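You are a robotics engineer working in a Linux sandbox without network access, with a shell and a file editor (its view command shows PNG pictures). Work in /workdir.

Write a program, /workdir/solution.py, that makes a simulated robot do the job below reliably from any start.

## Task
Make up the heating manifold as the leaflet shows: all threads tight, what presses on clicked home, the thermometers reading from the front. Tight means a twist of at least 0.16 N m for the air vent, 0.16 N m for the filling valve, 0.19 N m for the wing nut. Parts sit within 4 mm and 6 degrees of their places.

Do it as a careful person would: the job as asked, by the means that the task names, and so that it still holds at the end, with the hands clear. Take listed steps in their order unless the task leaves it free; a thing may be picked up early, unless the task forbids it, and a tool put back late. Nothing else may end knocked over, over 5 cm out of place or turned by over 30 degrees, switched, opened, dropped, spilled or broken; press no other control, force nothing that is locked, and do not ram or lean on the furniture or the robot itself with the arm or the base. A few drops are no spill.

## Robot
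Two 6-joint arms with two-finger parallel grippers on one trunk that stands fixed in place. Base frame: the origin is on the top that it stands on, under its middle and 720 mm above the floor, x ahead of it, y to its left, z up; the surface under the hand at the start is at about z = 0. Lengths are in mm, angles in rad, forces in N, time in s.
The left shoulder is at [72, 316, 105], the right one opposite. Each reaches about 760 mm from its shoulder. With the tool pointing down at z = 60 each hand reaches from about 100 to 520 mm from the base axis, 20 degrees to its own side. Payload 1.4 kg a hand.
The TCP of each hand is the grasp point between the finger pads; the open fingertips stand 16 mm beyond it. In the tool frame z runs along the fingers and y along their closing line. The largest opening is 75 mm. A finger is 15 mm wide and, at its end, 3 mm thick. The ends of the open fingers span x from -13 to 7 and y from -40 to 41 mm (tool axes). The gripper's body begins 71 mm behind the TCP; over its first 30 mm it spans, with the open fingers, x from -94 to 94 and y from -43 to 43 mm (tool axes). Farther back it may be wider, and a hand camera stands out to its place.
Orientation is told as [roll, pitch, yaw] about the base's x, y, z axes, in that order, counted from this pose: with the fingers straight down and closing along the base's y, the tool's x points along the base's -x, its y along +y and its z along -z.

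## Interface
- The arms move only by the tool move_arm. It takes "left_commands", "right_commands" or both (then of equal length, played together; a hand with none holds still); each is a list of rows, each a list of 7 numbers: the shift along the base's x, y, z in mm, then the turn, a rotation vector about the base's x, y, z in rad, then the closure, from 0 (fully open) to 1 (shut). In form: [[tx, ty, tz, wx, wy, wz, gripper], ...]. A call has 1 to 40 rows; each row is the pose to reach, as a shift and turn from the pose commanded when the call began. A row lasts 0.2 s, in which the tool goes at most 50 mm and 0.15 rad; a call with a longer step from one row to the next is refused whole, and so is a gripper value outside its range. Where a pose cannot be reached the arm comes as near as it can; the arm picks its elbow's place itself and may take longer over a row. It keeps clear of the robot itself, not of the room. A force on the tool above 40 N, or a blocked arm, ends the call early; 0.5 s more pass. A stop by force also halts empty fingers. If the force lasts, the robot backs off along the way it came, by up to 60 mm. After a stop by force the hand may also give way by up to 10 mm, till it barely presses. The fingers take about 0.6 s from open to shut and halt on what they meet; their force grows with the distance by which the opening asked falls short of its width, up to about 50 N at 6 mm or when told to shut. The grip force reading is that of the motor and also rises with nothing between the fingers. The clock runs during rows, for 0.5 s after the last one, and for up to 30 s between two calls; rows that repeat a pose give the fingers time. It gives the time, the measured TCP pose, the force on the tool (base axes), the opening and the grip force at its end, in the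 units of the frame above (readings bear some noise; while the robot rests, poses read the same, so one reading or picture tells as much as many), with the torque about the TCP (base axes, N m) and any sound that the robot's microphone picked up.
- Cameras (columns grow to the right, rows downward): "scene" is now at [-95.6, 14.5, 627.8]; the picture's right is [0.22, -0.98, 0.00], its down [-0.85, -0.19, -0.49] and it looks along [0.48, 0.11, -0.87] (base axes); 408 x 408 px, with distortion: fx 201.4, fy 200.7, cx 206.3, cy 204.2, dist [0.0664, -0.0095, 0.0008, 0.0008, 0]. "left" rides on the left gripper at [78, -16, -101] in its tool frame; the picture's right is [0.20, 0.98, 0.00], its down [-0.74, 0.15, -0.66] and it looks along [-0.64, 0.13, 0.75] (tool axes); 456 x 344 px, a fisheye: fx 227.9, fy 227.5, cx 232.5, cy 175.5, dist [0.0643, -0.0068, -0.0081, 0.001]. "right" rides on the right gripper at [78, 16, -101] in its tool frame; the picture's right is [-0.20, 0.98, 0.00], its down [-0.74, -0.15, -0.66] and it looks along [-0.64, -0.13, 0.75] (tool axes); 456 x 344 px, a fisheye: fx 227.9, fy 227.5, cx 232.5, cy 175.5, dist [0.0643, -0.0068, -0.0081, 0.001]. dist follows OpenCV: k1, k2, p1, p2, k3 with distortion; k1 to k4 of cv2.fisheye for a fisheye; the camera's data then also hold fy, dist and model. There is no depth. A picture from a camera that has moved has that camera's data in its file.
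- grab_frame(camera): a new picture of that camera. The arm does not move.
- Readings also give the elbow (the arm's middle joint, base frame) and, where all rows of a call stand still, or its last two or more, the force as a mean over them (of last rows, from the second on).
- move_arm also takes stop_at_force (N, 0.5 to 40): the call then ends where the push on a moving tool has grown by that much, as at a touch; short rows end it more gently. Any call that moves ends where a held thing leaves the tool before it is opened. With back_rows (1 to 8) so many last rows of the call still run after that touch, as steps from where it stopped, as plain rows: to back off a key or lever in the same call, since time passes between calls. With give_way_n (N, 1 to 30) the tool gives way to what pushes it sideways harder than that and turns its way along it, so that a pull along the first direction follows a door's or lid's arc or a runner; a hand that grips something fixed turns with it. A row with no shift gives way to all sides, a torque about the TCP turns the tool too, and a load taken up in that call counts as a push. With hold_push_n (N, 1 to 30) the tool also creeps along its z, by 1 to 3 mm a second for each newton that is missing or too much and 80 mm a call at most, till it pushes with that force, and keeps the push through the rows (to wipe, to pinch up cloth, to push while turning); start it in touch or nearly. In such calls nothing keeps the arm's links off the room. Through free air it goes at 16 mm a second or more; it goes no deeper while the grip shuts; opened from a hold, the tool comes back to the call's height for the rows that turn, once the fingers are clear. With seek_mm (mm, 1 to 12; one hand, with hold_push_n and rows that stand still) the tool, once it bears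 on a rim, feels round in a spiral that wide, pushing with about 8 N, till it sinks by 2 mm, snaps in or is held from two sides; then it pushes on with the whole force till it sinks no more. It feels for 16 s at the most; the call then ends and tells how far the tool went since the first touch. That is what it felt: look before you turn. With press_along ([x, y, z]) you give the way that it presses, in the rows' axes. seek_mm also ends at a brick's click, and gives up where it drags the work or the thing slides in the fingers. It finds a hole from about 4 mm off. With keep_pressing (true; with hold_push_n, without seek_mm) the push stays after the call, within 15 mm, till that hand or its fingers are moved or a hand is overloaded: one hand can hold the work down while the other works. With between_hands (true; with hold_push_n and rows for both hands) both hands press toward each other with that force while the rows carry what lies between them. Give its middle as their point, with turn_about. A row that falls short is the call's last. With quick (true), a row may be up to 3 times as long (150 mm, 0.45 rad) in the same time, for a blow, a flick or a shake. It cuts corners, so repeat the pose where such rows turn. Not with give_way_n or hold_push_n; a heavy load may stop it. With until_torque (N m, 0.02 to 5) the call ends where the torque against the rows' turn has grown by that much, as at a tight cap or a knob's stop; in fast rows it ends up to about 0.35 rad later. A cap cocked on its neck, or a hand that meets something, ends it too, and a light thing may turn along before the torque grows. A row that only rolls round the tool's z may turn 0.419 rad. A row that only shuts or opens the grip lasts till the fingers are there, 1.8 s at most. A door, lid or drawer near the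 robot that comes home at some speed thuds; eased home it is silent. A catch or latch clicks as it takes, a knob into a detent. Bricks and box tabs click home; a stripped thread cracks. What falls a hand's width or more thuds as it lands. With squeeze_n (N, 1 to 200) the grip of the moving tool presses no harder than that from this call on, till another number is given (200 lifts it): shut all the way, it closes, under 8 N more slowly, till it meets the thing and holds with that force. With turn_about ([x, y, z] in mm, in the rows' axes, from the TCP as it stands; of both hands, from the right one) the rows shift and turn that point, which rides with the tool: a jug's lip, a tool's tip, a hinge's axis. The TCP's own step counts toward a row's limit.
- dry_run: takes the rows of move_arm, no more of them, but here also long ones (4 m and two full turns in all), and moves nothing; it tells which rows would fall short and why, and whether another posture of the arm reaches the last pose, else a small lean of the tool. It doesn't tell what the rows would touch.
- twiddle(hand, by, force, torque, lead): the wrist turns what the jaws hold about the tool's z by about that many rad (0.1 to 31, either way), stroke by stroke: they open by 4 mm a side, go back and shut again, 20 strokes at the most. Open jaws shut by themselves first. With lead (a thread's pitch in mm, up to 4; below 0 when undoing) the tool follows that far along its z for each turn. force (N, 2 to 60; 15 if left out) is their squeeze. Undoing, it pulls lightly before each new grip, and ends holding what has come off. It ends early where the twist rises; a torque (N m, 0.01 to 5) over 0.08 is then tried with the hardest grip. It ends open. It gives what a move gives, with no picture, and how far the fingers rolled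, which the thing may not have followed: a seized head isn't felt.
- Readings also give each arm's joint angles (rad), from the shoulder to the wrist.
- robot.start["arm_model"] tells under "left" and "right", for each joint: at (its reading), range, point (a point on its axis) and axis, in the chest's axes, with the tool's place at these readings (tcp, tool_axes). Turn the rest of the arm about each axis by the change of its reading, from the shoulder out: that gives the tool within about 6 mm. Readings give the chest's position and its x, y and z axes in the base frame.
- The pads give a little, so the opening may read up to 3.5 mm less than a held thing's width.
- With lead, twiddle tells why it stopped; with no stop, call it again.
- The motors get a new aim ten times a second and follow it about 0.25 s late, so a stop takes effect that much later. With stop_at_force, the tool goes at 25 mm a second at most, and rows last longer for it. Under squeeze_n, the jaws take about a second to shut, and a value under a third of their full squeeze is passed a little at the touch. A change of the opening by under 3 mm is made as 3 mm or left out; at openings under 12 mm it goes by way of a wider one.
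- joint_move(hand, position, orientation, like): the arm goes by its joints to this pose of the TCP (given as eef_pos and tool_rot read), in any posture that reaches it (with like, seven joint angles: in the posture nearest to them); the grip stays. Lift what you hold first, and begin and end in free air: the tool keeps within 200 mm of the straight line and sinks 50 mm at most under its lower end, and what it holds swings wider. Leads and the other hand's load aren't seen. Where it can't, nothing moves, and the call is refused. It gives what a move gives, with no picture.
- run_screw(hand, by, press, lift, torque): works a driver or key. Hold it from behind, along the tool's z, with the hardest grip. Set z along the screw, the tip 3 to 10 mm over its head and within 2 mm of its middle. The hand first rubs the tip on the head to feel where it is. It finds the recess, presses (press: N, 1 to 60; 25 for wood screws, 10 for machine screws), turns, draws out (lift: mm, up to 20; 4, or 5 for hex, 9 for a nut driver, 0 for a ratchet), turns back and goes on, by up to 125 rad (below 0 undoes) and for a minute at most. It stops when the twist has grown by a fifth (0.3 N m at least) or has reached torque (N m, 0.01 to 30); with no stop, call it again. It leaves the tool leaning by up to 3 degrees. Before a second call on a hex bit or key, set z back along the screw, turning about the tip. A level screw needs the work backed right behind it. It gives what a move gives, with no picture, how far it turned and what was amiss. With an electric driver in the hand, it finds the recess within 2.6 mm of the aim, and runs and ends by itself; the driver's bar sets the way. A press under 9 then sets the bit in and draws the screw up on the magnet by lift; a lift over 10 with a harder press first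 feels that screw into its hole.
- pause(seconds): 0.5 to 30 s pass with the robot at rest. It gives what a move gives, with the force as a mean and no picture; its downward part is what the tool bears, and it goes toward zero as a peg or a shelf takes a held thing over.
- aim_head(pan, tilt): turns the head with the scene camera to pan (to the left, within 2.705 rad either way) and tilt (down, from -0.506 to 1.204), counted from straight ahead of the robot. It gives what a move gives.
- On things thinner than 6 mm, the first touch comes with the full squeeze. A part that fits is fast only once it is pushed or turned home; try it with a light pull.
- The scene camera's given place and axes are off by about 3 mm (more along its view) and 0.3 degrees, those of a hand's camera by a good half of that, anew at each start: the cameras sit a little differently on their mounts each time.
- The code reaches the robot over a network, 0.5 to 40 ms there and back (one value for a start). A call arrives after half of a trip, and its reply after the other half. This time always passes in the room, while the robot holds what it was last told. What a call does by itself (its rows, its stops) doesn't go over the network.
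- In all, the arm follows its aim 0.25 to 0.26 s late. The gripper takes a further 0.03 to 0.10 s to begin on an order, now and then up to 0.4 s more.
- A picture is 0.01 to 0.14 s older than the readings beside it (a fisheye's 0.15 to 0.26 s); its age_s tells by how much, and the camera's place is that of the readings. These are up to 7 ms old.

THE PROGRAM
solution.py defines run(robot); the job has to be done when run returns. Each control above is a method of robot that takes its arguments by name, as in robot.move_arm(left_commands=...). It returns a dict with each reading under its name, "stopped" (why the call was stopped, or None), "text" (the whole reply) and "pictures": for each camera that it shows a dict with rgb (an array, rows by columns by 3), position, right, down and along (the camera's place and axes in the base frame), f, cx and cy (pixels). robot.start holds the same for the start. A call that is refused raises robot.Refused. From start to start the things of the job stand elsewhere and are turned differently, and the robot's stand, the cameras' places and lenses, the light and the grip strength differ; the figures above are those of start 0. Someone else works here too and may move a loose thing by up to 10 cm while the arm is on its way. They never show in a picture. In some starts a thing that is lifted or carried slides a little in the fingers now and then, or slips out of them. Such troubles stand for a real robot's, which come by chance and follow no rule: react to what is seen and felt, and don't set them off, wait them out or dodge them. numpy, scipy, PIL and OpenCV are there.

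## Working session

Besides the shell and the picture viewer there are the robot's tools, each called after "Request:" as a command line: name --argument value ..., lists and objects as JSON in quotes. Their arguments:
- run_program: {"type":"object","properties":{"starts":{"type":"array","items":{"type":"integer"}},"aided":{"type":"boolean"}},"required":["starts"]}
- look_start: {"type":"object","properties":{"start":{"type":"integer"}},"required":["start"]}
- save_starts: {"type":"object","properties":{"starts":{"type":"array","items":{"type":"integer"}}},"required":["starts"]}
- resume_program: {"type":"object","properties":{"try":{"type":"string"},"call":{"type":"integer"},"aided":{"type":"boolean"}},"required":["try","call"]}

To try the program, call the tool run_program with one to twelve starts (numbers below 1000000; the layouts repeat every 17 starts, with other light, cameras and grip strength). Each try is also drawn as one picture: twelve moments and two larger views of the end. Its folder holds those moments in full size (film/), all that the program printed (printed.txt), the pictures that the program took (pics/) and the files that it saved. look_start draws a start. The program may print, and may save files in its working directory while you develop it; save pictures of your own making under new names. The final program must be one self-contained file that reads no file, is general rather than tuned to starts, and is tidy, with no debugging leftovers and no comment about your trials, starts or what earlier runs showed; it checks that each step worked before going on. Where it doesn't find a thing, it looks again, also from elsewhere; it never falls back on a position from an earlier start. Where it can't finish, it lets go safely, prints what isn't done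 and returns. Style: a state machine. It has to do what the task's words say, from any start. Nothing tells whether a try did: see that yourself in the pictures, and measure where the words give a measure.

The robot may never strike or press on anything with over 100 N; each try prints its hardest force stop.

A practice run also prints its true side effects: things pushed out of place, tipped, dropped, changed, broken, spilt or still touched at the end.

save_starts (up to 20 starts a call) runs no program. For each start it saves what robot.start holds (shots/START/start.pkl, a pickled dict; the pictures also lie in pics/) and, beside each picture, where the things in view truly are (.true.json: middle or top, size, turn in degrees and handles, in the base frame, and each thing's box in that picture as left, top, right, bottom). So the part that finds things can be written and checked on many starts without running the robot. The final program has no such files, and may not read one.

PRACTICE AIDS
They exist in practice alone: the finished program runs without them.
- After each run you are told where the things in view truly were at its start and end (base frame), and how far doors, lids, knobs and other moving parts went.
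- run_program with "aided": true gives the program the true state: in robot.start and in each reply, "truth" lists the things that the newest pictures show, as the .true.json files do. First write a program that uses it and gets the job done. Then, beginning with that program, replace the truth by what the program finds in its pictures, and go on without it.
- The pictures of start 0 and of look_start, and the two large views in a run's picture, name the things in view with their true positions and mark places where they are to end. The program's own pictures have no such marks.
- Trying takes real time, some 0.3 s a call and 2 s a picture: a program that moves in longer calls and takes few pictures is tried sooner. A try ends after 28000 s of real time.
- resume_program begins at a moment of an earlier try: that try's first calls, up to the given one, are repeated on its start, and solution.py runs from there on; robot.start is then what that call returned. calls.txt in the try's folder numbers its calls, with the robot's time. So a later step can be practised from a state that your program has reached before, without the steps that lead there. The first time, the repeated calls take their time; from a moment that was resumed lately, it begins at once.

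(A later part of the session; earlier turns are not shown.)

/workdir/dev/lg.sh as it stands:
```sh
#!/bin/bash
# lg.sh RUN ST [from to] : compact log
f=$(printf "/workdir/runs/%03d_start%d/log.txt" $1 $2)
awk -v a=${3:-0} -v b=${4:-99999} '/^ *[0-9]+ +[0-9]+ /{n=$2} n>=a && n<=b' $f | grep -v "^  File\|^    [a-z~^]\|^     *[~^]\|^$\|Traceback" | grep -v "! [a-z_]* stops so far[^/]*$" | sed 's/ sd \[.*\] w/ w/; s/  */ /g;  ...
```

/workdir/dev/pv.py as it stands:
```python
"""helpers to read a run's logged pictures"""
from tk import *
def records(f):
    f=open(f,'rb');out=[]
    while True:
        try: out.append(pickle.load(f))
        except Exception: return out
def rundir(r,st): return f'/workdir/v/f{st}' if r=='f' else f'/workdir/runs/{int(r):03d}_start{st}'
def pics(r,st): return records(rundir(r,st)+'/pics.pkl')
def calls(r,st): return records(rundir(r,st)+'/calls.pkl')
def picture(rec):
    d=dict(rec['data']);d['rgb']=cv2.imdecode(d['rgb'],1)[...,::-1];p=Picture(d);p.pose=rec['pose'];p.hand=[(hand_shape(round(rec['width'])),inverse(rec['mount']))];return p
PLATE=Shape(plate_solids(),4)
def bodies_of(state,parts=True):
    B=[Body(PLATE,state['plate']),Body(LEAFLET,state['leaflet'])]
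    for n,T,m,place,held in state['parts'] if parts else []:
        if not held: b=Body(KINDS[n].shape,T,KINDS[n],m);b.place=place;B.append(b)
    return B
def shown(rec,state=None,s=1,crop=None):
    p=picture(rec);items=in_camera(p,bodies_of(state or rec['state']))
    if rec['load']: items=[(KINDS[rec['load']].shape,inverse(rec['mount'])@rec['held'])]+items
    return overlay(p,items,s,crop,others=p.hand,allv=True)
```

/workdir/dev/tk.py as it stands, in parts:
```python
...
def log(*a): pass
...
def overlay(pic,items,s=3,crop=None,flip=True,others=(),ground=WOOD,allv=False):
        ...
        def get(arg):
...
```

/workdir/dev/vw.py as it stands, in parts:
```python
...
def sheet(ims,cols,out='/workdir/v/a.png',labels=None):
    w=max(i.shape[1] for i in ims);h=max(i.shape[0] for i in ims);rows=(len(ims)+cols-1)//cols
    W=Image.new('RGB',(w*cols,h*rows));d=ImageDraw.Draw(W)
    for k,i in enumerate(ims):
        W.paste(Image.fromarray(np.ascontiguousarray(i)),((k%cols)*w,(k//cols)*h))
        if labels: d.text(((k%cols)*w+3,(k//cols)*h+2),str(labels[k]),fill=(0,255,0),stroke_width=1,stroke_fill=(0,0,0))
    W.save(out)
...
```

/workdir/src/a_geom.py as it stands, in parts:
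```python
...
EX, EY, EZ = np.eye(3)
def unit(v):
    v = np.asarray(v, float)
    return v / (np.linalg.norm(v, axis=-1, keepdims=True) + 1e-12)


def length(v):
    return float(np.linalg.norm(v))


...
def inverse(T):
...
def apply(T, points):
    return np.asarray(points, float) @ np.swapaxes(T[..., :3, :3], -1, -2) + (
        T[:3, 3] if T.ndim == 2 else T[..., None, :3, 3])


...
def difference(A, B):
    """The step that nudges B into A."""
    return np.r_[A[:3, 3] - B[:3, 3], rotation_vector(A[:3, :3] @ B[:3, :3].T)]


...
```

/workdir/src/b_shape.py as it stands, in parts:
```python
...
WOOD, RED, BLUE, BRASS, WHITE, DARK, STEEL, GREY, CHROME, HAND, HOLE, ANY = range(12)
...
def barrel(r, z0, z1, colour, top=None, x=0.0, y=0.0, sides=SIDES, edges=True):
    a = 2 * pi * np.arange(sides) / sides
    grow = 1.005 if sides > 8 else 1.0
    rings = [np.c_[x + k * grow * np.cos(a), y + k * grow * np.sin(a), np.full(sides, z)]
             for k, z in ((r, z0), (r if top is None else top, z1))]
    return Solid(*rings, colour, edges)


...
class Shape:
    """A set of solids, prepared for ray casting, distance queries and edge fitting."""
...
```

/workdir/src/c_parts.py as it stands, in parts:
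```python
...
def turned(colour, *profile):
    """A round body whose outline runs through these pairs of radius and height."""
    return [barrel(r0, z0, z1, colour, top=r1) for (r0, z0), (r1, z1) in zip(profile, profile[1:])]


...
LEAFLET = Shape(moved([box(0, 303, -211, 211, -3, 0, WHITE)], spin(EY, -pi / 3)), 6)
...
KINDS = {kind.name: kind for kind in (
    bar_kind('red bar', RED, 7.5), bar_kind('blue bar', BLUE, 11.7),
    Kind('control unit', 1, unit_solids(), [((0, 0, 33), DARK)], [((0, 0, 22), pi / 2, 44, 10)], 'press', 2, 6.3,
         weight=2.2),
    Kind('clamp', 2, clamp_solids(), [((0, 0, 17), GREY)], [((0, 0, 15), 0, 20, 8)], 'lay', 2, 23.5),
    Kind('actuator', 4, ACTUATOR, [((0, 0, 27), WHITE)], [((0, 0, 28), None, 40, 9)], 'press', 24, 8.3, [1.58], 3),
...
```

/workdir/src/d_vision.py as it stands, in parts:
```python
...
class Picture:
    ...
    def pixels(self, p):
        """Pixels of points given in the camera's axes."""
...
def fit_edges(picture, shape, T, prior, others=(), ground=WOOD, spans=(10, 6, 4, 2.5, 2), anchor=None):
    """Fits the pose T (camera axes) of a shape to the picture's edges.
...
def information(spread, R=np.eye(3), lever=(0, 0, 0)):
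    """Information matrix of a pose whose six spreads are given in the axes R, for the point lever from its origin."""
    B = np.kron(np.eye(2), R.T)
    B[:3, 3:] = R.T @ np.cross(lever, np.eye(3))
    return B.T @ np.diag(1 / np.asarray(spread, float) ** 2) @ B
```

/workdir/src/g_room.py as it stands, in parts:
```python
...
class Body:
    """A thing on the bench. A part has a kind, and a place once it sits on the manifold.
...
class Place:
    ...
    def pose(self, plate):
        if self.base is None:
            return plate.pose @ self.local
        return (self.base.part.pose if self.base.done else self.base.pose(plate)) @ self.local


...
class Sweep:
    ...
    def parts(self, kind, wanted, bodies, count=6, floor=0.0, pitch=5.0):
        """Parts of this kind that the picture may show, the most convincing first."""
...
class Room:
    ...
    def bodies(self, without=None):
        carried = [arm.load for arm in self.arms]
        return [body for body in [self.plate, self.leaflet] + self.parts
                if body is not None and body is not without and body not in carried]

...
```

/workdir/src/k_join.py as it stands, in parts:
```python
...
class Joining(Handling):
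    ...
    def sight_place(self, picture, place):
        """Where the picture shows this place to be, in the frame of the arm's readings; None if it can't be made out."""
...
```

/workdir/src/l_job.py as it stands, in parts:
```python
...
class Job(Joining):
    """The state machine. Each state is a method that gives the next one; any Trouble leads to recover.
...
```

View /workdir/v/a.png

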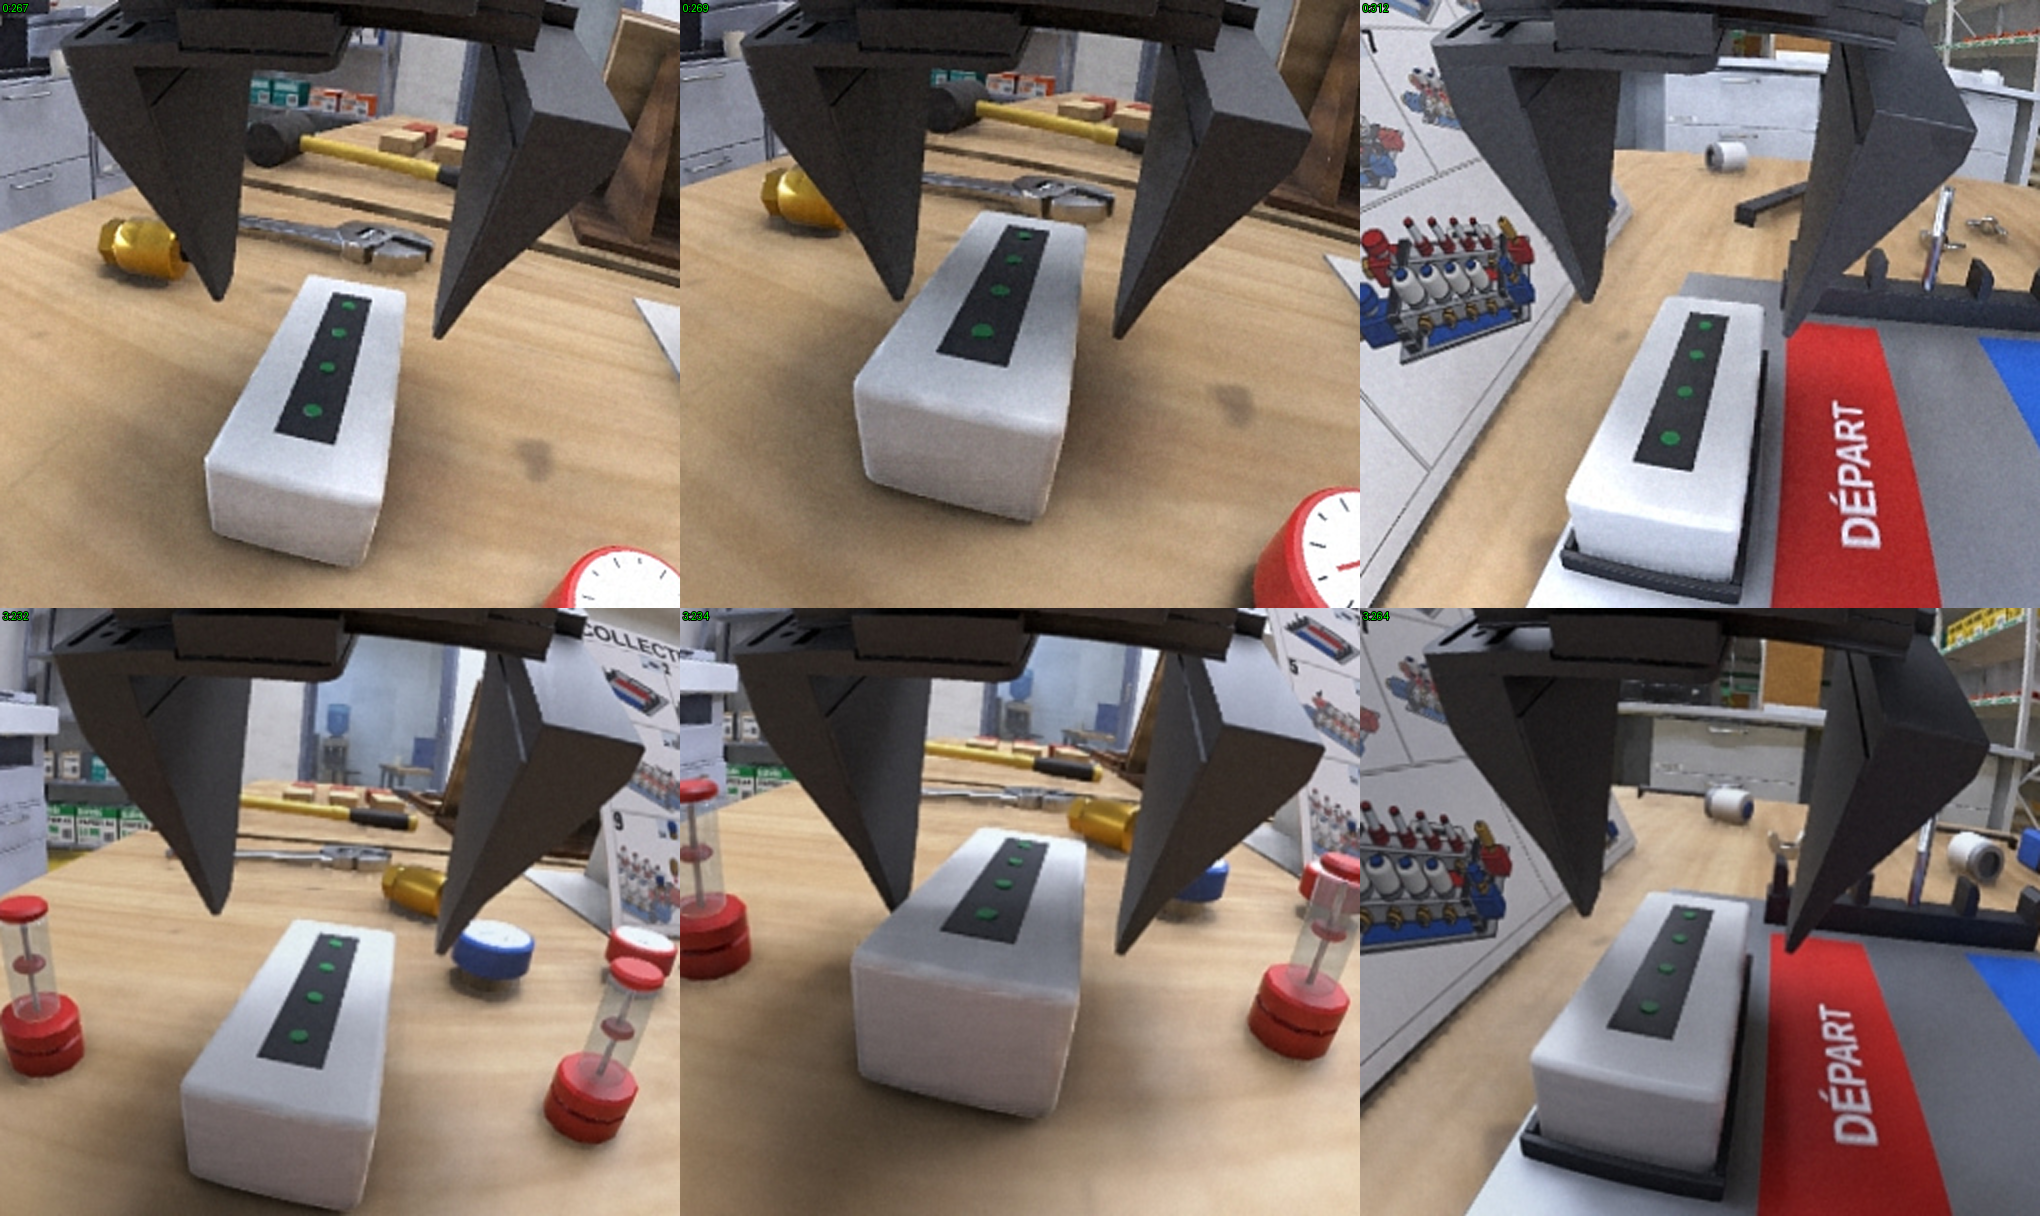

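```bash
cd /workdir/dev && cat > t68.py <<'E'
from pv import *
import re,collections
R=collections.defaultdict(list)
for d in sorted(sum([glob.glob(f'/workdir/runs/{int(r):03d}_start*') for r in sys.argv[1:]],[])):
    P={p['n']:p for p in records(d+'/pics.pkl')}
    for l in open(d+'/log.txt'):
        m=re.match(r' *\d+ +(\d+) +seated (.*) sup (\S+) n (\S+) off \[(.*)\]',l)
        if not m: continue
        p=P[int(m[1])];off=np.array(m[5].replace('|',' ').split(),float);k=KINDS[m[2]]
        T=min((T for n,T,_,pl,h in p['state']['parts'] if n==m[2] and pl),key=lambda T:length(T[:3,3]-(p['pose']@inverse(p['mount']))[:3,3]))
        ray=apply(T,k.middle)-p['pose'][:3,3];D=length(ray);ray/=D;h=unit(ray*(1,1,0))
        R[m[2]].append([off[:3]@h,off[:3]@np.cross(EZ,h),off[2],D,ray[2],*h[:2],*off[:2]])
for n,v in R.items():
    v=np.array(v);print(n,len(v),'mean fwd,left,z',v[:,:3].mean(0).round(1),'sd',v[:,:3].std(0).round(1),'D',v[:,3].mean().round(),'rayz',v[:,4].mean().round(2),'xy',v[:,-2:].mean(0).round(1))
    if n in os.environ.get('K',''): print(v.round(2))
E
K="flow meter" timeout 300 python3 t68.py 16 17
```

```text
control unit 4 mean fwd,left,z [-0.4 -1.2  1. ] sd [0.3 0.2 0.2] D 158.0 rayz -0.64 xy [-1.2  0.2]
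blue bar 10 mean fwd,left,z [-0.5  0.1  0.4] sd [0.6 0.3 0.4] D 158.0 rayz -0.68 xy [-0.2 -0.3]
clamp 7 mean fwd,left,z [-0.7  0.3  5.1] sd [0.6 0.9 7.4] D 169.0 rayz -0.76 xy [-0.6  0.3]
red bar 9 mean fwd,left,z [-0.8 -0.1  0.5] sd [0.9 0.3 0.3] D 158.0 rayz -0.65 xy [-0.4 -0. ]
flow meter 12 mean fwd,left,z [ 1.3 -0.1 -0.6] sd [1.3 0.8 1.8] D 186.0 rayz -0.68 xy [ 0.7 -0.9]
[[  3.59   0.35  -3.1  153.35  -0.72   0.91  -0.42   3.4   -1.2 ]
 [  1.8    0.11   0.9  119.    -0.46   0.5   -0.86   1.    -1.5 ]
 [ -0.75  -1.64   0.9  604.98  -0.52   0.53   0.85   1.    -1.5 ]
 [  0.13  -1.19   0.1  135.86  -0.62  -0.11  -0.99  -1.2   -0.  ]
 [ -1.13   1.07   3.8  159.48  -0.81  -0.06   1.    -1.    -1.2 ]
 [  2.35   0.19  -2.2  153.46  -0.79   0.13  -0.99   0.5   -2.3 ]
 [  1.23  -0.14  -1.8  150.33  -0.8    0.35  -0.94   0.3   -1.2 ]
 [  0.98   0.32  -0.8  144.21  -0.66   0.19  -0.98   0.5   -0.9 ]
 [  2.16   0.3   -1.5  150.22  -0.65   0.14  -0.99   0.6   -2.1 ]
 [  2.66   0.68  -0.3  152.17  -0.63   0.68  -0.74   2.3   -1.5 ]
 [  1.16  -0.47  -1.5  153.23  -0.76   0.12   0.99   0.6    1.1 ]
 [  1.68  -0.75  -2.   153.69  -0.77   0.09   1.     0.9    1.6 ]]
wing nut 4 mean fwd,left,z [-0.9  0.4  5.7] sd [0.9 0.4 8.7] D 173.0 rayz -0.8 xy [-0.2  0.2]
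actuator 5 mean fwd,left,z [ 0.1 -0.   1.1] sd [0.2 0.2 0.7] D 170.0 rayz -0.81 xy [-0.  0.]
red thermometer 2 mean fwd,left,z [ 0.1 -0.3  0.7] sd [0.6 0.1 0.5] D 171.0 rayz -0.79 xy [ 0.  -0.4]
blue thermometer 6 mean fwd,left,z [-0.2 -0.2  0.5] sd [0.3 0.3 0.3] D 172.0 rayz -0.83 xy [ 0.2 -0.3]
filling valve 1 mean fwd,left,z [ 0.7 -0.3 -1.4] sd [0. 0. 0.] D 176.0 rayz -0.81 xy [0.5 0.5]
air vent 1 mean fwd,left,z [-0.2 -0.3 -1.8] sd [0. 0. 0.] D 176.0 rayz -0.83 xy [-0.3  0.1]
```

```bash
cd /workdir/dev && cat >> pv.py <<'E'
def job_at(rec,state=None,st=0):
    """a Job in the state logged with this picture, and the picture"""
    L=state or rec['state'];s0=pickle.load(open(f'/workdir/shots/{st%17}/start.pkl','rb'));b=Job(type('R',(),dict(start=s0,Refused=KeyError)));room=b.room
    room.plate=Body(b.plate,L['plate']);room.leaflet=Body(LEAFLET,L['leaflet']);room.parts=[]
    for a,e in zip(b.arms,L['arms']): a.error,a.mount,a.sense,a.q=e;a.would_pass=lambda p:True
    arm=next(a for a in b.arms if a.hand==rec['hand']);arm.width=rec['width']
    for n,T,m,pl,h in L['parts']:
        p=Body(KINDS[n].shape,T,KINDS[n],m);room.parts.append(p)
        if pl: p.place=next(x for x in b.places if x.label==pl);p.place.part=p;p.place.done=pl!=L['place']
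        if h: arm.load,arm.held=p,rec['held']
    b.place=next((x for x in b.places if x.label==L['place']),None)
    pic=picture(rec);pic.arm=arm;pic.q=rec['q'];return b,arm,pic
E
cat > t69.py <<'E'
from pv import *
import re
cases=[]
for d in sorted(sum([glob.glob(f'/workdir/runs/{int(r):03d}_start*') for r in (16,17)],[])):
    P=None
    for l in open(d+'/log.txt'):
        m=re.match(r' *\d+ +(\d+) +seated flow meter',l)
        if not m: continue
        P=P or {p['n']:p for p in records(d+'/pics.pkl')};rec=P[int(m[1])];b,arm,pic=job_at(rec)
        seen=b.sight_place(pic,b.place)
        if seen is None: continue
        to=inverse(pic.pose)@seen@inverse(b.place.pose(b.room.plate));cases.append((pic,inverse(pic.pose)@seen,pic.hand+[(x.shape,to@x.pose) for x in b.room.bodies(b.place.part)]))
print(len(cases))
def shape(v):
    r,h1,r2,h2,rc,z0,z1,zb=v
    return Shape(turned(RED,(r,zb),(r,h1),(r2,h2))+[barrel(7.8,h2,z0,ANY),barrel(rc,z0,z1,RED)],1.5)
def score(v,show=False):
    S=shape(v);out=[]
    for pic,T,oth in cases:
        f=fit_edges(pic,S,T,information([3,3,3,.05,.05,.05]),oth,spans=(8,5,3,2,2));o=difference(pic.pose@f.pose,pic.pose@T);ray=unit((pic.pose@T)[:3,3]+10*EZ-pic.pose[:3,3]);h=unit(ray*(1,1,0))
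        out.append([o[:3]@h,o[:3]@np.cross(EZ,h),o[2],o[3:]@np.cross(EZ,h),f.support,f.count])
    out=np.array(out)
    if show: print(out.round(2))
    print(v,np.median(out,0).round(3))
v=np.array([13.9,16.4,12,18.3,8.4,54,56.2,0]);score(v,True)
for dv in ([-.2,0,-.2,0,0,0,0,0],[-.4,0,-.4,0,0,0,0,0],[0,0,0,0,0,-1,-1,0],[0,0,0,0,0,1,1,0],[0,-1,0,-1,0,0,0,0],[0,0,0,0,-.3,0,0,0],[0,-1,0,-1,0,-1,-1,-1]): score(v+dv)
ims=[overlay(pic,[(KINDS['flow meter'].shape,T)],5,None,others=oth) for pic,T,oth in cases[-4:]]
out=[]
for (pic,T,oth) in cases[-4:]:
    c=pic.pixels(apply(T,28*EZ)).astype(int);out.append(overlay(pic,[(KINDS['flow meter'].shape,T)],5,(c[0]-40,c[1]-55,c[0]+40,c[1]+55),others=oth))
sheet(out,4)
E
timeout 500 python3 t69.py
```

```text
11
[[ 3.53  0.32 -3.14 -0.    1.   43.96]
 [ 1.78  0.16  0.84 -0.05  0.71 51.98]
 [ 0.15 -1.24  0.    0.    0.25 11.25]
 [ 0.86  0.25 -1.06 -0.01  0.97 27.7 ]
 [ 2.06  0.2  -2.03 -0.01  1.   38.4 ]
 [ 1.13 -0.1  -1.71 -0.02  1.   41.28]
 [ 1.06  0.35 -0.62 -0.04  0.93 32.4 ]
 [ 3.25  0.5  -1.68 -0.01  0.88 35.33]
 [ 2.7   0.66 -0.34 -0.    0.96 48.99]
 [ 1.28 -0.4  -1.58 -0.01  0.94 37.98]
 [ 1.56 -0.72 -1.97  0.    0.98 34.8 ]]
[13.9 16.4 12.  18.3  8.4 54.  56.2  0. ] [ 1.559  0.205 -1.581 -0.012  0.961 37.978]
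[13.7 16.4 11.8 18.3  8.4 54.  56.2  0. ] [ 0.687  0.181 -0.133 -0.014  0.919 40.435]
[13.5 16.4 11.6 18.3  8.4 54.  56.2  0. ] [-0.136  0.012  1.038 -0.022  0.849 45.337]
[13.9 16.4 12.  18.3  8.4 53.  55.2  0. ] [ 1.132  0.238 -1.264  0.004  0.949 38.893]
[13.9 16.4 12.  18.3  8.4 55.  57.2  0. ] [ 1.59   0.134 -1.583 -0.026  0.953 39.079]
[13.9 15.4 12.  17.3  8.4 54.  56.2  0. ] [ 1.808  0.17  -0.613 -0.024  0.928 38.337]
[13.9 16.4 12.  18.3  8.1 54.  56.2  0. ] [ 1.412  0.231 -0.764 -0.019  0.97  38.56 ]
[13.9 15.4 12.  17.3  8.4 53.  55.2 -1. ] [ 1.744  0.196 -0.689 -0.012  0.953 37.728]
```

View /workdir/v/a.png

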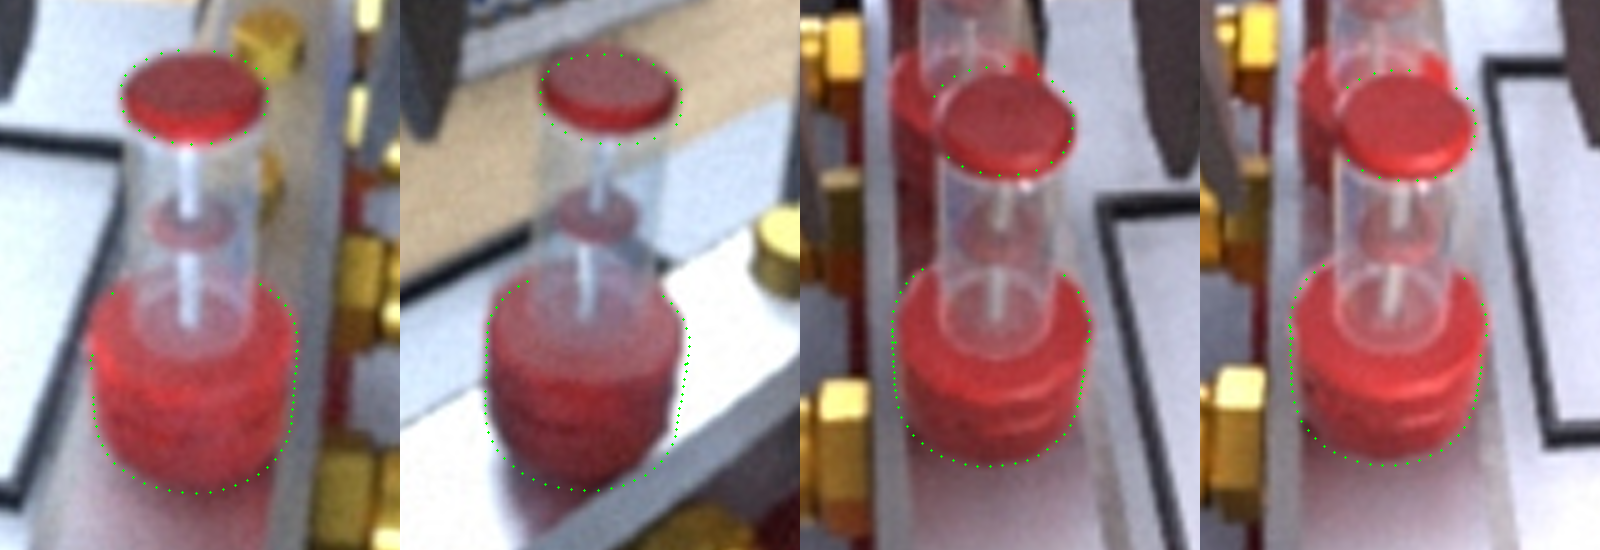

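```bash
cd /workdir/dev && python3 - <<'E'
s=open('t69.py').read()
s=s[:s.index('def shape')]+'''
def shape(v):
    r0,hm,r,h1,r2,h2,rc,z0,z1=v
    return Shape([barrel(r0,0,hm,RED)]+turned(RED,(r,hm),(r,h1),(r2,h2))+[barrel(7.8,h2,z0,ANY),barrel(rc,z0,z1,RED)],1.5)
'''+s[s.index('def score'):s.index('v=np.array')]+'''
for v in ([13.4,7,13.9,16.4,12,18.3,8.4,54,56.2],[13.4,7,13.8,16.4,12,18.3,8.3,54,56.2],[13.1,7,13.8,16.4,12,18.3,8.3,54,56.2],[13.4,7,13.8,16.4,12,18.3,8.3,53.6,55.8],[13.2,6,13.9,16.4,12,18.3,8.3,53.7,55.9]): score(v)
'''
open('t69b.py','w').write(s)
E
timeout 500 python3 t69b.py; cd ..; grep -h "seated clamp\|seated wing" runs/017*/log.txt runs/016*/log.txt | cut -c1-110; dev/lg.sh 17 0 275 312 | grep "lowered\|scrub 0\|SEEN\|press\|snap" | cut -c1-100; dev/lg.sh 17 3 240 264 | grep "lowered\|scrub 0\|SEEN\|press\|snap" | cut -c1-100
```

```text
11
[13.4, 7, 13.9, 16.4, 12, 18.3, 8.4, 54, 56.2] [ 1.046  0.154 -1.023 -0.006  0.923 37.681]
[13.4, 7, 13.8, 16.4, 12, 18.3, 8.3, 54, 56.2] [ 0.586  0.094 -0.513 -0.011  0.938 40.07 ]
[13.1, 7, 13.8, 16.4, 12, 18.3, 8.3, 54, 56.2] [ 0.254  0.126 -0.348 -0.008  0.936 40.045]
[13.4, 7, 13.8, 16.4, 12, 18.3, 8.3, 53.6, 55.8] [ 0.528  0.145 -0.152 -0.005  0.923 43.535]
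[13.2, 6, 13.9, 16.4, 12, 18.3, 8.3, 53.7, 55.9] [ 0.778  0.186 -0.393 -0.001  0.948 39.78 ]
 721 441    seated clamp sup 0.695 n 54.8 off [-0.6 -0.6 0.5|-0.001 0.011 -0.019]
 798 494    seated clamp sup 0.672 n 55.4 off [-1.9 -0.5 3.1|0.008 0.042 -0.009]
1293 830    seated wing nut sup 0.786 n 86 off [-0.1 1.3 1.1|-0.028 0.004 -0.453]
 614 369    seated clamp sup 0.863 n 51.9 off [-0.3 -0.2 -0.3|-0.003 0.011 0.003]
 714 429    seated clamp sup 0.664 n 45.9 off [-0.2 2.3 3.6|-0.006 -0.017 0.008]
1192 761    seated wing nut sup 0.736 n 82.4 off [-0.0 0.6 1.0|0.015 -0.007 -0.918]
1714 1121    seated wing nut sup 0.998 n 106 off [0.5 0.7 -0.1|0.009 0.022 -0.396]
 792 480    seated clamp sup 0.405 n 30 off [-0.2 0.0 22.9|0.002 -0.020 -0.016]
 620 373    seated clamp sup 0.757 n 44.2 off [-1.1 0.1 3.1|-0.001 0.045 -0.003]
 696 415    seated clamp sup 0.711 n 56.3 off [-0.2 0.9 2.5|-0.003 -0.014 0.013]
1175 681    seated wing nut sup 0.234 n 12.6 off [-1.3 -1.9 20.8|0.006 -0.010 -0.832]
 482 277 SEEN [-0.9 -3.0 30.4|-.019 -.045 .004] view -1.39
 484 279 SEEN [-1.4 -1.8 21.4|-.008 -.035 .003] view -1.4
 498 287 lowered [0.3 -1.7 7.0|.006 -.026 .000] F 1.78
 498 288 SEEN [-0.3 -0.5 7.7|.004 -.022 .003] view -1.4
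 500 289 scrub 0 at [.604 .233 -5.09] short .001 drag 1.2 F 4.6
 519 302 lowered [1.1 1.1 2.8|.000 -.009 .006] F 0.19
 519 303 SEEN [0.1 0.3 2.9|.002 -.005 .007] view -1.41
 521 304 press 8 F 6.04 z 4.84 
 522 305 press 11 F 8.67 z 3.92 
 524 306 press 14 F 12.9 z 2.43 
 525 307 ! move_arm heard: snap
 525 307 press 17 F 17.4 z .765 snap
 527 309 SEEN [-0.1 0.6 1.5|.005 .001 .006] view -1.41
 434 243 SEEN [4.4 -7.7 38.5|-.039 -.060 -.012] view -1.42
 437 245 SEEN [3.7 -4.9 20.3|-.010 -.035 -.010] view -1.42
 451 253 lowered [-0.2 -0.6 3.0|.023 .001 -.003] F 0.6
 451 254 SEEN [-0.3 0.1 3.4|.026 .005 .001] view -1.42
 452 255 press 8 F 7.29 z 2.22 
 454 256 press 11 F 9.63 z 1 
 455 257 press 14 F 13.8 z -.168 
 456 258 press 17 F 16.1 z -1.1 
 458 259 ! move_arm heard: snap
 458 259 press 20 F 20.1 z -4.58 snap
 460 261 SEEN [-0.3 -0.1 1.4|.002 .007 .002] view -1.43
```

```bash
cd /workdir; W=200 dev/lg.sh 17 3 264 1200 | grep "PLAN\|lowered\|scrub 0\|TROUBLE\|turned\|grip \|set down\|regrip" | grep -v "regrip back 3" | cut -c1-125; dev/lg.sh 17 3 264 1200 | grep stroke | awk '{print $NF, $(NF-1), $(NF-2), $(NF-3), $(NF-4), $(NF-5), $(NF-6), $(NF-7)}' | tail -30 | grep "/[3-9][0-9]"
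```

```text
 463 264 PLAN red bar [217 227 26.2] merit 0.41 left cost .558 final True tilt .391
 476 272 grip red bar above -7.63 off [-2.8 3.3 -7.3|-.075 -.013 .025] width 36 of 36 loose False
 510 296 lowered [-0.8 -0.4 0.2|-.015 .002 -.003] F -5.23
 514 300 PLAN blue bar [170 -191 25.9] merit .376 left cost .548 final True tilt .393
 527 309 grip blue bar above .962 off [1.0 1.9 0.6|-.025 .001 -.011] width 35.9 of 36 loose False
 560 332 lowered [1.2 -0.6 13.7|-.016 -.007 .001] F -5.03
 562 334 scrub 0 at [-1.5 1.54 -6.4] short 0.03 drag 1.2 F -5.7
 568 338 lowered [-0.8 1.0 1.9|.006 .011 -.006] F -4.44
 572 342 PLAN right clamp [229 -449 7.36] merit .974 right cost .037 final True tilt 0.14
 590 353 grip clamp above -.332 off [-0.9 0.4 -0.2|.010 .002 .002] width 19 of 20 loose False
 609 365 lowered [-1.7 0.4 0.1|-.003 .024 .007] F 1.54
 614 369 PLAN left clamp [593 -497 8.53] merit .835 right cost 2.35 final True tilt .654
 630 380 grip clamp above -2.04 off [-2.5 0.5 -0.6|.005 -.005 -.027] width 19.4 of 20 loose False
 654 394 lowered [-0.4 0.8 23.8|.021 -.020 .006] F 4.3
 658 396 scrub 0 at [.049 -.267 -.132] short .003 drag 1.2 F 6.1
 678 409 lowered [9.5 6.4 25.3|.043 -.046 -.007] F 4.18
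 706 425 lowered [-0.1 1.5 1.3|-.014 .007 .003] F 1.08
 714 429 PLAN right wing nut [475 -269 10.9] merit .964 right cost .145 final True tilt .038
 729 437 grip wing nut above .691 off [-0.0 0.7 0.7|-.009 .022 .041] width 42.3 of 44 loose False
 750 450 lowered [-0.1 0.8 18.1|.011 -.046 .035] F 5.61
 752 452 scrub 0 at [-.843 -.173 -.248] short 0 drag 1.2 F 5.06
 773 465 lowered [4.1 -5.8 18.7|-.027 -.065 .005] F 5.84
 793 478 lowered [-0.5 1.2 9.3|.003 -.013 -.019] F 6.67
 816 500 turned 3.8 above 7.18 tight False
 842 514 turned 6.9 above 6 tight False
 867 528 turned 10.1 above 5.24 tight False
 894 543 turned 13.2 above 4.09 tight False
 927 568 turned 16.3 above 3.19 tight False
 961 593 turned 19.5 above 2.79 tight False
 995 618 turned 22.6 above 2.76 tight False
1030 644 turned 25.7 above 1.55 tight False
1065 670 turned 28.9 above 1.28 tight False
1097 694 turned 32 above .494 tight False
1131 719 turned 35.2 above -1.07 tight False
1164 744 turned 38.3 above -1.05 tight False
1185 758 turned 38.6 above -.698 tight True
1192 761 PLAN left wing nut [364 -403 8.46] merit .605 right cost 14.3 final False tilt .167
1199 765 TROUBLE the wing nut lies otherwise than thought
1199 765 PLAN left wing nut [366 -402 9.24] merit .902 right cost 10.5 final False tilt .262
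1213 775 grip wing nut above 2.44 off [-4.6 -3.6 1.0|.034 -.028 .009] width 42.3 of 44 loose False
1230 785 set down wing nut miss [0.2 -1.8 0.0|.009 -.011 .031] above 2.25 F 3.38 lean .524
1234 788 PLAN left wing nut [217 -151 12.2] merit .949 left cost .153 final True tilt .096
1254 800 grip wing nut above -.142 off [0.3 1.2 -0.1|-.016 .029 .004] width 42.3 of 44 loose False
1282 815 lowered [-0.6 -2.2 17.7|-.003 -.014 .185] F 4.63
1283 817 scrub 0 at [.555 1.08 -.545] short 0 drag 1.2 F 5.75
1304 830 lowered [-0.1 -2.7 18.1|.000 -.005 .168] F 6.02
1329 846 lowered [-0.2 -1.4 8.3|.002 .014 .138] F 5.29
1336 854 turned 1 above 9.18 tight False
1350 861 regrip back -0.01 tilt 0.13 [-0.0 -0.1 1.6|.000 .020 .005] w 42.3
1360 868 turned 3.9 above 8.57 tight False
1387 883 turned 7.1 above 5.8 tight False
1413 898 turned 10.2 above 5.25 tight False
1438 912 turned 13.4 above 4.09 tight False
1471 937 turned 16.6 above 3.3 tight False
1505 963 turned 19.7 above 2.59 tight False
1539 988 turned 22.8 above 1.86 tight False
1572 1013 turned 25.9 above 1.91 tight False
1606 1039 turned 29.1 above .933 tight False
1640 1065 turned 32.2 above 1.39 tight False
1674 1091 turned 35.4 above .372 tight False
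1709 1118 turned 38.3 above .688 tight True
42.5 w 50/45 53/39 52/43 50/38 lag/M 3.2
42.3 w 63/57 61/54 56/50 54/52 44/36 34/22
```

```bash
cd /workdir; sed -i 's/^METER = .*/METER = ([barrel(13.2, 0, 7, RED)] + turned(RED, (13.8, 7), (13.8, 16.4), (12, 18.3))\n         + [barrel(7.8, 18.3, 53.7, ANY), barrel(8.3, 53.7, 55.9, RED)])/' src/c_parts.py; W=200 dev/lg.sh 17 3 384 480 | grep "lowered\|scrub\|SEEN\|steered" | cut -c1-105; W=200 dev/lg.sh 17 3 805 848 | grep "lowered\|scrub\|SEEN\|steered" | cut -c1-105; cat dev/jq.py | head -20
```

```text
 638 386 SEEN [-6.2 7.1 73.1|.103 -.060 .015] view -.115
 641 388 SEEN [-2.4 1.7 26.2|.006 -.043 .009] view -.144
 650 392 steered [0.2 -0.4 0.0|-.019 .018 -.005] from [2.5 -1.5 0.0|-.000 .039 -.009]
 654 394 lowered [-0.4 0.8 23.8|.021 -.020 .006] F 4.3
 654 395 SEEN [2.3 -1.4 24.4|.019 -.023 -.005] view -.145
 658 396 scrub 0 at [.049 -.267 -.132] short .003 drag 1.2 F 6.1
 660 397 scrub 1 at [-3.07 1.88 -.451] short -.113 drag 1.2 F 6.1
 661 398 scrub 2 at [1.48 -1.44 -.128] short -1.95 drag 1.18 F 5.1
 663 399 scrub 3 at [-.563 1.8 -.416] short 2.14 drag 0.85 F 6.6
 664 400 scrub 4 at [-1.87 1.29 -0.63] short 1.81 drag 1.21 F 5.8
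 666 401 scrub 5 at [.756 3.07 -.054] short .748 drag 1.52 F 4.9
 667 402 scrub 6 at [-1.63 3.42 -.389] short 3.11 drag 1.65 F 8.5
 669 403 scrub 7 at [5.29 1.82 0.35] short -4.06 drag 2.18 F 4.1
 670 404 scrub 8 at [1.25 4.41 -.674] short 2.63 drag 1.49 F 5.8
 672 405 scrub 9 at [.616 1.23 -.575] short .824 drag 1.93 F 4.1
 674 406 scrub 10 at [2.08 10.9 .189] short -3.26 drag 2.07 F 4.3
 678 409 lowered [9.5 6.4 25.3|.043 -.046 -.007] F 4.18
 678 410 SEEN [7.5 7.4 24.9|.042 -.042 -.001] view -.142
 684 413 SEEN [7.4 7.4 28.0|.044 -.047 .001] view -.143
 690 415 steered [0.5 -0.1 0.0|-.016 .010 -.000] from [-7.3 -7.1 0.0|-.036 .041 -.001]
 690 416 SEEN [-0.2 0.6 24.2|.021 -.012 -.006] view -0.15
 700 421 steered [0.2 0.1 0.0|-.012 .010 -.002] from [0.3 -0.5 0.0|-.018 .010 .006]
 706 425 lowered [-0.1 1.5 1.3|-.014 .007 .003] F 1.08
 706 426 SEEN [0.4 0.9 0.7|-.017 .006 .006] view -.148
 739 444 SEEN [0.5 2.1 41.6|.044 -.095 .038] view 2.06
 742 446 SEEN [-0.1 1.2 25.1|.004 -.071 .022] view 2.09
 746 448 steered [-0.2 0.0 0.0|-.009 .042 -.034] from [0.4 -0.9 0.0|.008 .050 -.022]
 750 450 lowered [-0.1 0.8 18.1|.011 -.046 .035] F 5.61
 750 451 SEEN [1.9 -1.0 18.8|-.005 -.063 .009] view 2.12
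 752 452 scrub 0 at [-.843 -.173 -.248] short 0 drag 1.2 F 5.06
 754 453 scrub 1 at [-3.33 -.158 -.145] short .507 drag 1.2 F 5.6
 755 454 scrub 2 at [.777 -1.49 -.129] short .143 drag 1.29 F 4.3
 757 455 scrub 3 at [-1.34 1.26 -.222] short 1.08 drag 1.31 F 7.3
 758 456 scrub 4 at [-1.98 -2.37 -.217] short 0.4 drag 1.5 F 3.9
 760 457 scrub 5 at [-.581 1.08 -.212] short 1.68 drag 1.56 F 6.1
 762 458 scrub 6 at [-3.17 -1.36 -.193] short 1.23 drag 1.85 F 5.1
 764 459 scrub 7 at [4.96 -.803 -.193] short -2.84 drag 2.06 F 3.6
 765 460 scrub 8 at [.956 -.495 -0.4] short 4.5 drag 1.57 F 5.8
 767 461 scrub 9 at [-.904 -4.37 -.315] short -.567 drag 2.34 F 5.6
 768 462 scrub 10 at [.047 -.013 -.454] short 3.32 drag 2.24 F 7.1
 773 465 lowered [4.1 -5.8 18.7|-.027 -.065 .005] F 5.84
 773 466 SEEN [3.7 -3.0 19.0|-.027 -.068 .012] view 2.13
 776 469 SEEN [4.1 -2.9 22.8|-.022 -.074 .010] view 2.12
 781 471 steered [.039 -.023 .001 -.012 .034 .025] from [-3.9 3.1 0.0|.031 .058 -.010]
 781 472 SEEN [1.2 -0.5 22.0|.021 -.048 -.027] view 2.08
 786 474 steered [.082 .092 .001 -.015 .033 0.02] from [-1.0 0.7 0.0|-.013 .034 .027]
 793 478 lowered [-0.5 1.2 9.3|.003 -.013 -.019] F 6.67
 793 479 SEEN [0.7 0.5 9.0|.010 -.008 -.018] view 2.13
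1266 807 SEEN [0.3 -1.7 36.5|-.040 -.105 .022] view 1.4
1269 809 SEEN [1.6 -0.5 24.2|-.006 -.062 .129] view 1.6
1277 813 steered [0.3 0.2 -0.0|-.005 .014 -.187] from [-1.3 0.3 -0.0|-.004 .041 -.129]
1282 815 lowered [-0.6 -2.2 17.7|-.003 -.014 .185] F 4.63
1282 816 SEEN [-1.2 -1.6 18.8|.010 -.017 .167] view 1.72
1283 817 scrub 0 at [.555 1.08 -.545] short 0 drag 1.2 F 5.75
1285 818 scrub 1 at [1.82 2.96 -1.05] short .363 drag 1.2 F 6.9
1286 819 scrub 2 at [-1.74 .031 -.466] short -.235 drag 1.26 F 4.2
1288 820 scrub 3 at [1.66 1.45 -.908] short 2.1 drag 1.22 F 5.1
1290 821 scrub 4 at [-.999 2.76 -1.38] short .441 drag 1.58 F 6.1
1291 822 scrub 5 at [1.31 -2.56 -.124] short -.604 drag 1.65 F 3.6
1293 823 scrub 6 at [-.234 1.83 -1.19] short 1.08 drag 1.55 F 5.9
1295 824 scrub 7 at [.757 -2.93 -.222] short -1.66 drag 1.74 F 2.6
1296 825 scrub 8 at [2.32 .895 -1.1] short .616 drag 1.45 F 6.5
1298 826 scrub 9 at [-1.01 .138 -1.14] short 1.31 drag 1.56 F 4.3
1299 827 scrub 10 at [2.19 -.951 -.569] short 1.19 drag 1.78 F 5
1304 830 lowered [-0.1 -2.7 18.1|.000 -.005 .168] F 6.02
1304 831 SEEN [-0.4 -4.1 19.1|.018 -.008 .159] view 1.74
1308 834 SEEN [-0.0 -4.5 27.9|.008 -.031 .165] view 1.71
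1316 838 steered [0.1 0.2 -0.0|-.007 .001 -.125] from [0.4 4.3 -0.0|-.023 .001 -.165]
1316 839 SEEN [-0.7 -2.4 29.6|-.025 -.032 .149] view 1.66
1321 842 steered [-0.4 -0.1 -0.0|.002 .003 -.151] from [1.1 2.2 -0.0|.010 -.004 -.149]
1329 846 lowered [-0.2 -1.4 8.3|.002 .014 .138] F 5.29
1329 847 SEEN [-0.1 -0.3 9.0|.026 .008 .129] view 1.72
"""jq.py RUN ST from to : joints after each call"""
from pv import *
last={}
for n,k,kw,o in calls(sys.argv[1],int(sys.argv[2])):
    if k!='move_arm' and k!='joint_move': continue
    h=kw.get('hand') or ('left' if 'left_commands' in kw else 'right');T=reported_pose(o,h);q=backward(h,T)
    if int(sys.argv[3])<=n<=int(sys.argv[4]): print(n,h[0],len(kw.get(h+'_commands',[])),'q',q.round(3),'dq',((q-last.get(h,q))*1000).round().astype(int),'p',T[:3,3].round(1),'F',np.round(o[h+'_force']).astype(int),'w',o[h+'_width'])
    last[h]=q
```

```bash
cd /workdir/dev; timeout 100 python3 jq.py 17 3 265 274; ./lg.sh 17 3 265 276 | cut -c1-140; cd ..; grep -h "grip " runs/017*/log.txt | grep -v regrip | awk '{for(i=1;i<=NF;i++) if($i=="above") printf "%s ", $(i+1)} END{print ""}'
```

```text
266 l 13 q [ 0.388 -0.51   2.363  1.153  1.201 -1.335] dq [ -136 -1373  1520   118    75  -330] p [205.8 218.6  81.2] F [ 1 -2  1] w 59.3
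267 l 0 q [ 0.387 -0.511  2.366  1.155  1.203 -1.339] dq [-2 -1  3  2  1 -4] p [205.2 219.4  80.5] F [0 0 0] w 59.3
269 l 10 q [ 0.376 -0.394  2.454  1.02   1.197 -1.384] dq [ -11  117   87 -135   -6  -45] p [210.8 218.5  42.3] F [0 0 0] w 59.3
271 l 10 q [ 0.374 -0.396  2.51   0.954  1.197 -1.383] dq [ -1  -2  56 -66   0   1] p [209.7 219.2  29. ] F [-1  0  1] w 59.3
272 l 4 q [ 0.377 -0.397  2.509  0.943  1.198 -1.382] dq [  3  -1  -1 -11   1   1] p [212.2 217.9  29.4] F [-1  1  4] w 36.0
273 l 9 q [ 0.377 -0.44   2.348  1.134  1.198 -1.385] dq [   0  -43 -161  191    0   -3] p [215.1 216.8  75.4] F [ 0  0 -7] w 35.9
 469 268 remeasure red bar q .587 first .587 hidden False n 191 moved [2.6 0.2 0.3|.000 -.016 -.031]
 472 270 remeasure red bar q .512 first .512 hidden False n 234 moved [1.0 -0.7 0.6|-.006 -.007 .001]
 476 272 grip red bar above -7.63 off [-2.8 3.3 -7.3|-.075 -.013 .025] width 36 of 36 loose False
 478 274 hold red bar sup .775 first .775 n 212 moved [1.5 -0.1 -0.6|-.009 .006 -.001] w 35.9
 478 274 STATE offer
0.702 0.62 0.642 0.977 1.26 0.082 7.64 0.187 0.528 -0.113 0.403 1.01 1.5 -0.182 0.446 1.12 0.411 -3.74 0.556 0.142 -2.52 0.1 0.38 -0.253 -1 1.3 0.035 -0.859 1.39 0.475 0.265 -0.198 -0.21 0.254 0.829 0.576 0.934 0.635 0.461 -2.41 0.549 -0.28 -0.034 0.595 0.378 0.905 0.596 0.559 1.48 -0.571 0.898 -0.545 -0.098 0.016 -0.401 0.61 1.34 -7.63 0.962 -0.332 -2.04 0.691 2.44 -0.142 0.863 25.3 0.984 1.4 -0.133 
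```

```bash
cd /workdir; grep -H "grip .* above \(7.64\|25.3\|-3.74\|-2.52\)" runs/017*/log.txt | cut -c1-170; cd dev; timeout 100 python3 jq.py 17 7 177 193; ./lg.sh 17 7 176 200 | cut -c1-150
```

```text
runs/017_start0/log.txt: 555 327   grip red bar above 7.64 off [0.0 3.1 7.1|0.024 -0.012 -0.000] width 39.2 of 50 loose True
runs/017_start1/log.txt: 440 242   grip clamp above -3.74 off [-0.8 0.3 -3.7|-0.004 -0.011 -0.001] width 19.2 of 20 loose False
runs/017_start1/log.txt: 557 321   grip blue bar above -2.52 off [-0.5 -1.0 -3.4|0.076 0.022 -0.020] width 40 of 40 loose True
runs/017_start7/log.txt: 362 191   grip actuator above 25.3 off [-6.1 -2.8 24.5|0.048 0.037 0.025] width 0 of 40 loose False
178 r 15 q [ 0.245  0.408  1.603  1.317  1.628 -0.293] dq [ 467   35    2  165  192 1493] p [ 343.  -252.1   70. ] F [-1 -1  1] w 62.3
179 r 0 q [ 0.245  0.408  1.603  1.317  1.628 -0.293] dq [0 0 0 0 0 0] p [ 343.  -252.1   70. ] F [1 0 0] w 62.3
181 r 11 q [ 0.242  0.472  1.599  1.292  1.622 -0.292] dq [ -3  64  -4 -25  -6   0] p [ 346.7 -251.    51. ] F [-3 -3 10] w 61.9
183 r 6 q [ 0.243  0.469  1.6    1.29   1.625 -0.292] dq [ 1 -3  0 -1  3  0] p [ 347.1 -251.    51.7] F [-1  0  1] w 62.3
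184 r 6 q [ 0.243  0.469  1.599  1.29   1.622 -0.291] dq [ 0  0  0 -1 -3  1] p [ 347.2 -250.5   51.7] F [-1  0  1] w 62.3
185 r 6 q [ 0.241  0.468  1.6    1.287  1.624 -0.293] dq [-3 -1  1 -3  2 -2] p [ 347.8 -251.5   51.6] F [0 0 1] w 62.3
186 r 6 q [ 0.24   0.467  1.601  1.286  1.622 -0.294] dq [-1 -1  1 -1 -2 -1] p [ 347.9 -251.3   51.5] F [0 0 2] w 62.3
187 r 6 q [ 0.241  0.468  1.6    1.286  1.622 -0.295] dq [ 1  1 -1  0  0 -1] p [ 348.1 -251.    51.5] F [ 0 -1  2] w 62.3
188 r 6 q [ 0.242  0.467  1.601  1.283  1.623 -0.293] dq [ 1 -1  2 -3  1  1] p [ 348.3 -250.9   51.4] F [-2 -1  2] w 62.3
189 r 12 q [ 0.239  0.494  1.574  1.32   1.61  -0.306] dq [ -3  27 -28  36 -12 -13] p [ 346.6 -250.6   51.4] F [-2 -3 16] w 61.9
190 r 12 q [ 0.234  0.52   1.541  1.36   1.594 -0.319] dq [ -5  26 -32  40 -17 -12] p [ 345.4 -250.1   52.8] F [-1 -3 18] w 61.9
191 r 4 q [ 0.245  0.512  1.541  1.39   1.574 -0.326] dq [ 11  -8  -1  31 -20  -7] p [ 338.2 -245.6   58. ] F [1 1 4] w 0.0
192 r 4 q [ 0.247  0.511  1.541  1.386  1.573 -0.327] dq [ 3  0  0 -4 -1 -1] p [ 339.  -244.4   57.6] F [ 1 -1  1] w 62.3
193 r 9 q [ 0.245  0.342  1.543  1.395  1.571 -0.329] dq [  -3 -170    2    9   -2   -2] p [ 340.6 -244.6  103.1] F [0 0 0] w 62.3
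 336 176 remeasure clamp q .957 first .957 hidden False n 129 moved [-1.1 -0.4 -0.3|.001 .002 .005]
 336 176 remeasure actuator q .901 first .901 hidden False n 80.4 moved [0.2 -0.8 -0.6|-.000 -.002 -.009]
 336 176 remeasure clamp q .897 first .897 hidden False n 89.6 moved [0.5 0.5 -0.2|-.005 -.001 .010]
 336 176 STATE clear
 336 176 CLEAR actuator [344 -252 20.3] 11.2
 336 176 STATE pick
 341 180 remeasure blue bar q .596 first .596 hidden True n 100 moved [-3.4 -0.5 -0.9|-.025 -.004 -3.141]
 341 180 remeasure actuator q .967 first .967 hidden False n 99.7 moved [-0.1 1.6 1.4|.003 .011 .016]
 341 180 remeasure actuator q .936 first .936 hidden False n 95.6 moved [1.3 1.3 0.3|-.001 .001 -.005]
 344 182 remeasure actuator q .916 first .916 hidden False n 106 moved [0.9 -0.2 -0.9|-.001 .001 .004]
 362 191 grip actuator above 25.3 off [-6.1 -2.8 24.5|.048 .037 .025] width 0 of 40 loose False
 365 193 TROUBLE the fingers did not close on the actuator as they should
 365 193 STATE recover
 365 193 STATE clear
 365 193 CLEAR actuator [346 -251 19.6] 11.1
 365 193 STATE pick
 368 197 remeasure blue bar q .931 first .931 hidden True n 77.4 moved [3.6 0.2 0.8|.002 -.006 -.001]
 368 197 remeasure actuator q .973 first .973 hidden False n 107 moved [-0.5 0.6 -0.3|.003 .012 -.001]
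 368 197 remeasure actuator q .955 first .955 hidden False n 111 moved [-12.3 9.7 1.8|-.008 .012 .048]
 368 197 TROUBLE the actuator lies otherwise than thought
 368 197 STATE recover
 368 197 STATE clear
 368 197 CLEAR actuator [333 -241 21.1] 10.9
 368 197 STATE pick
```

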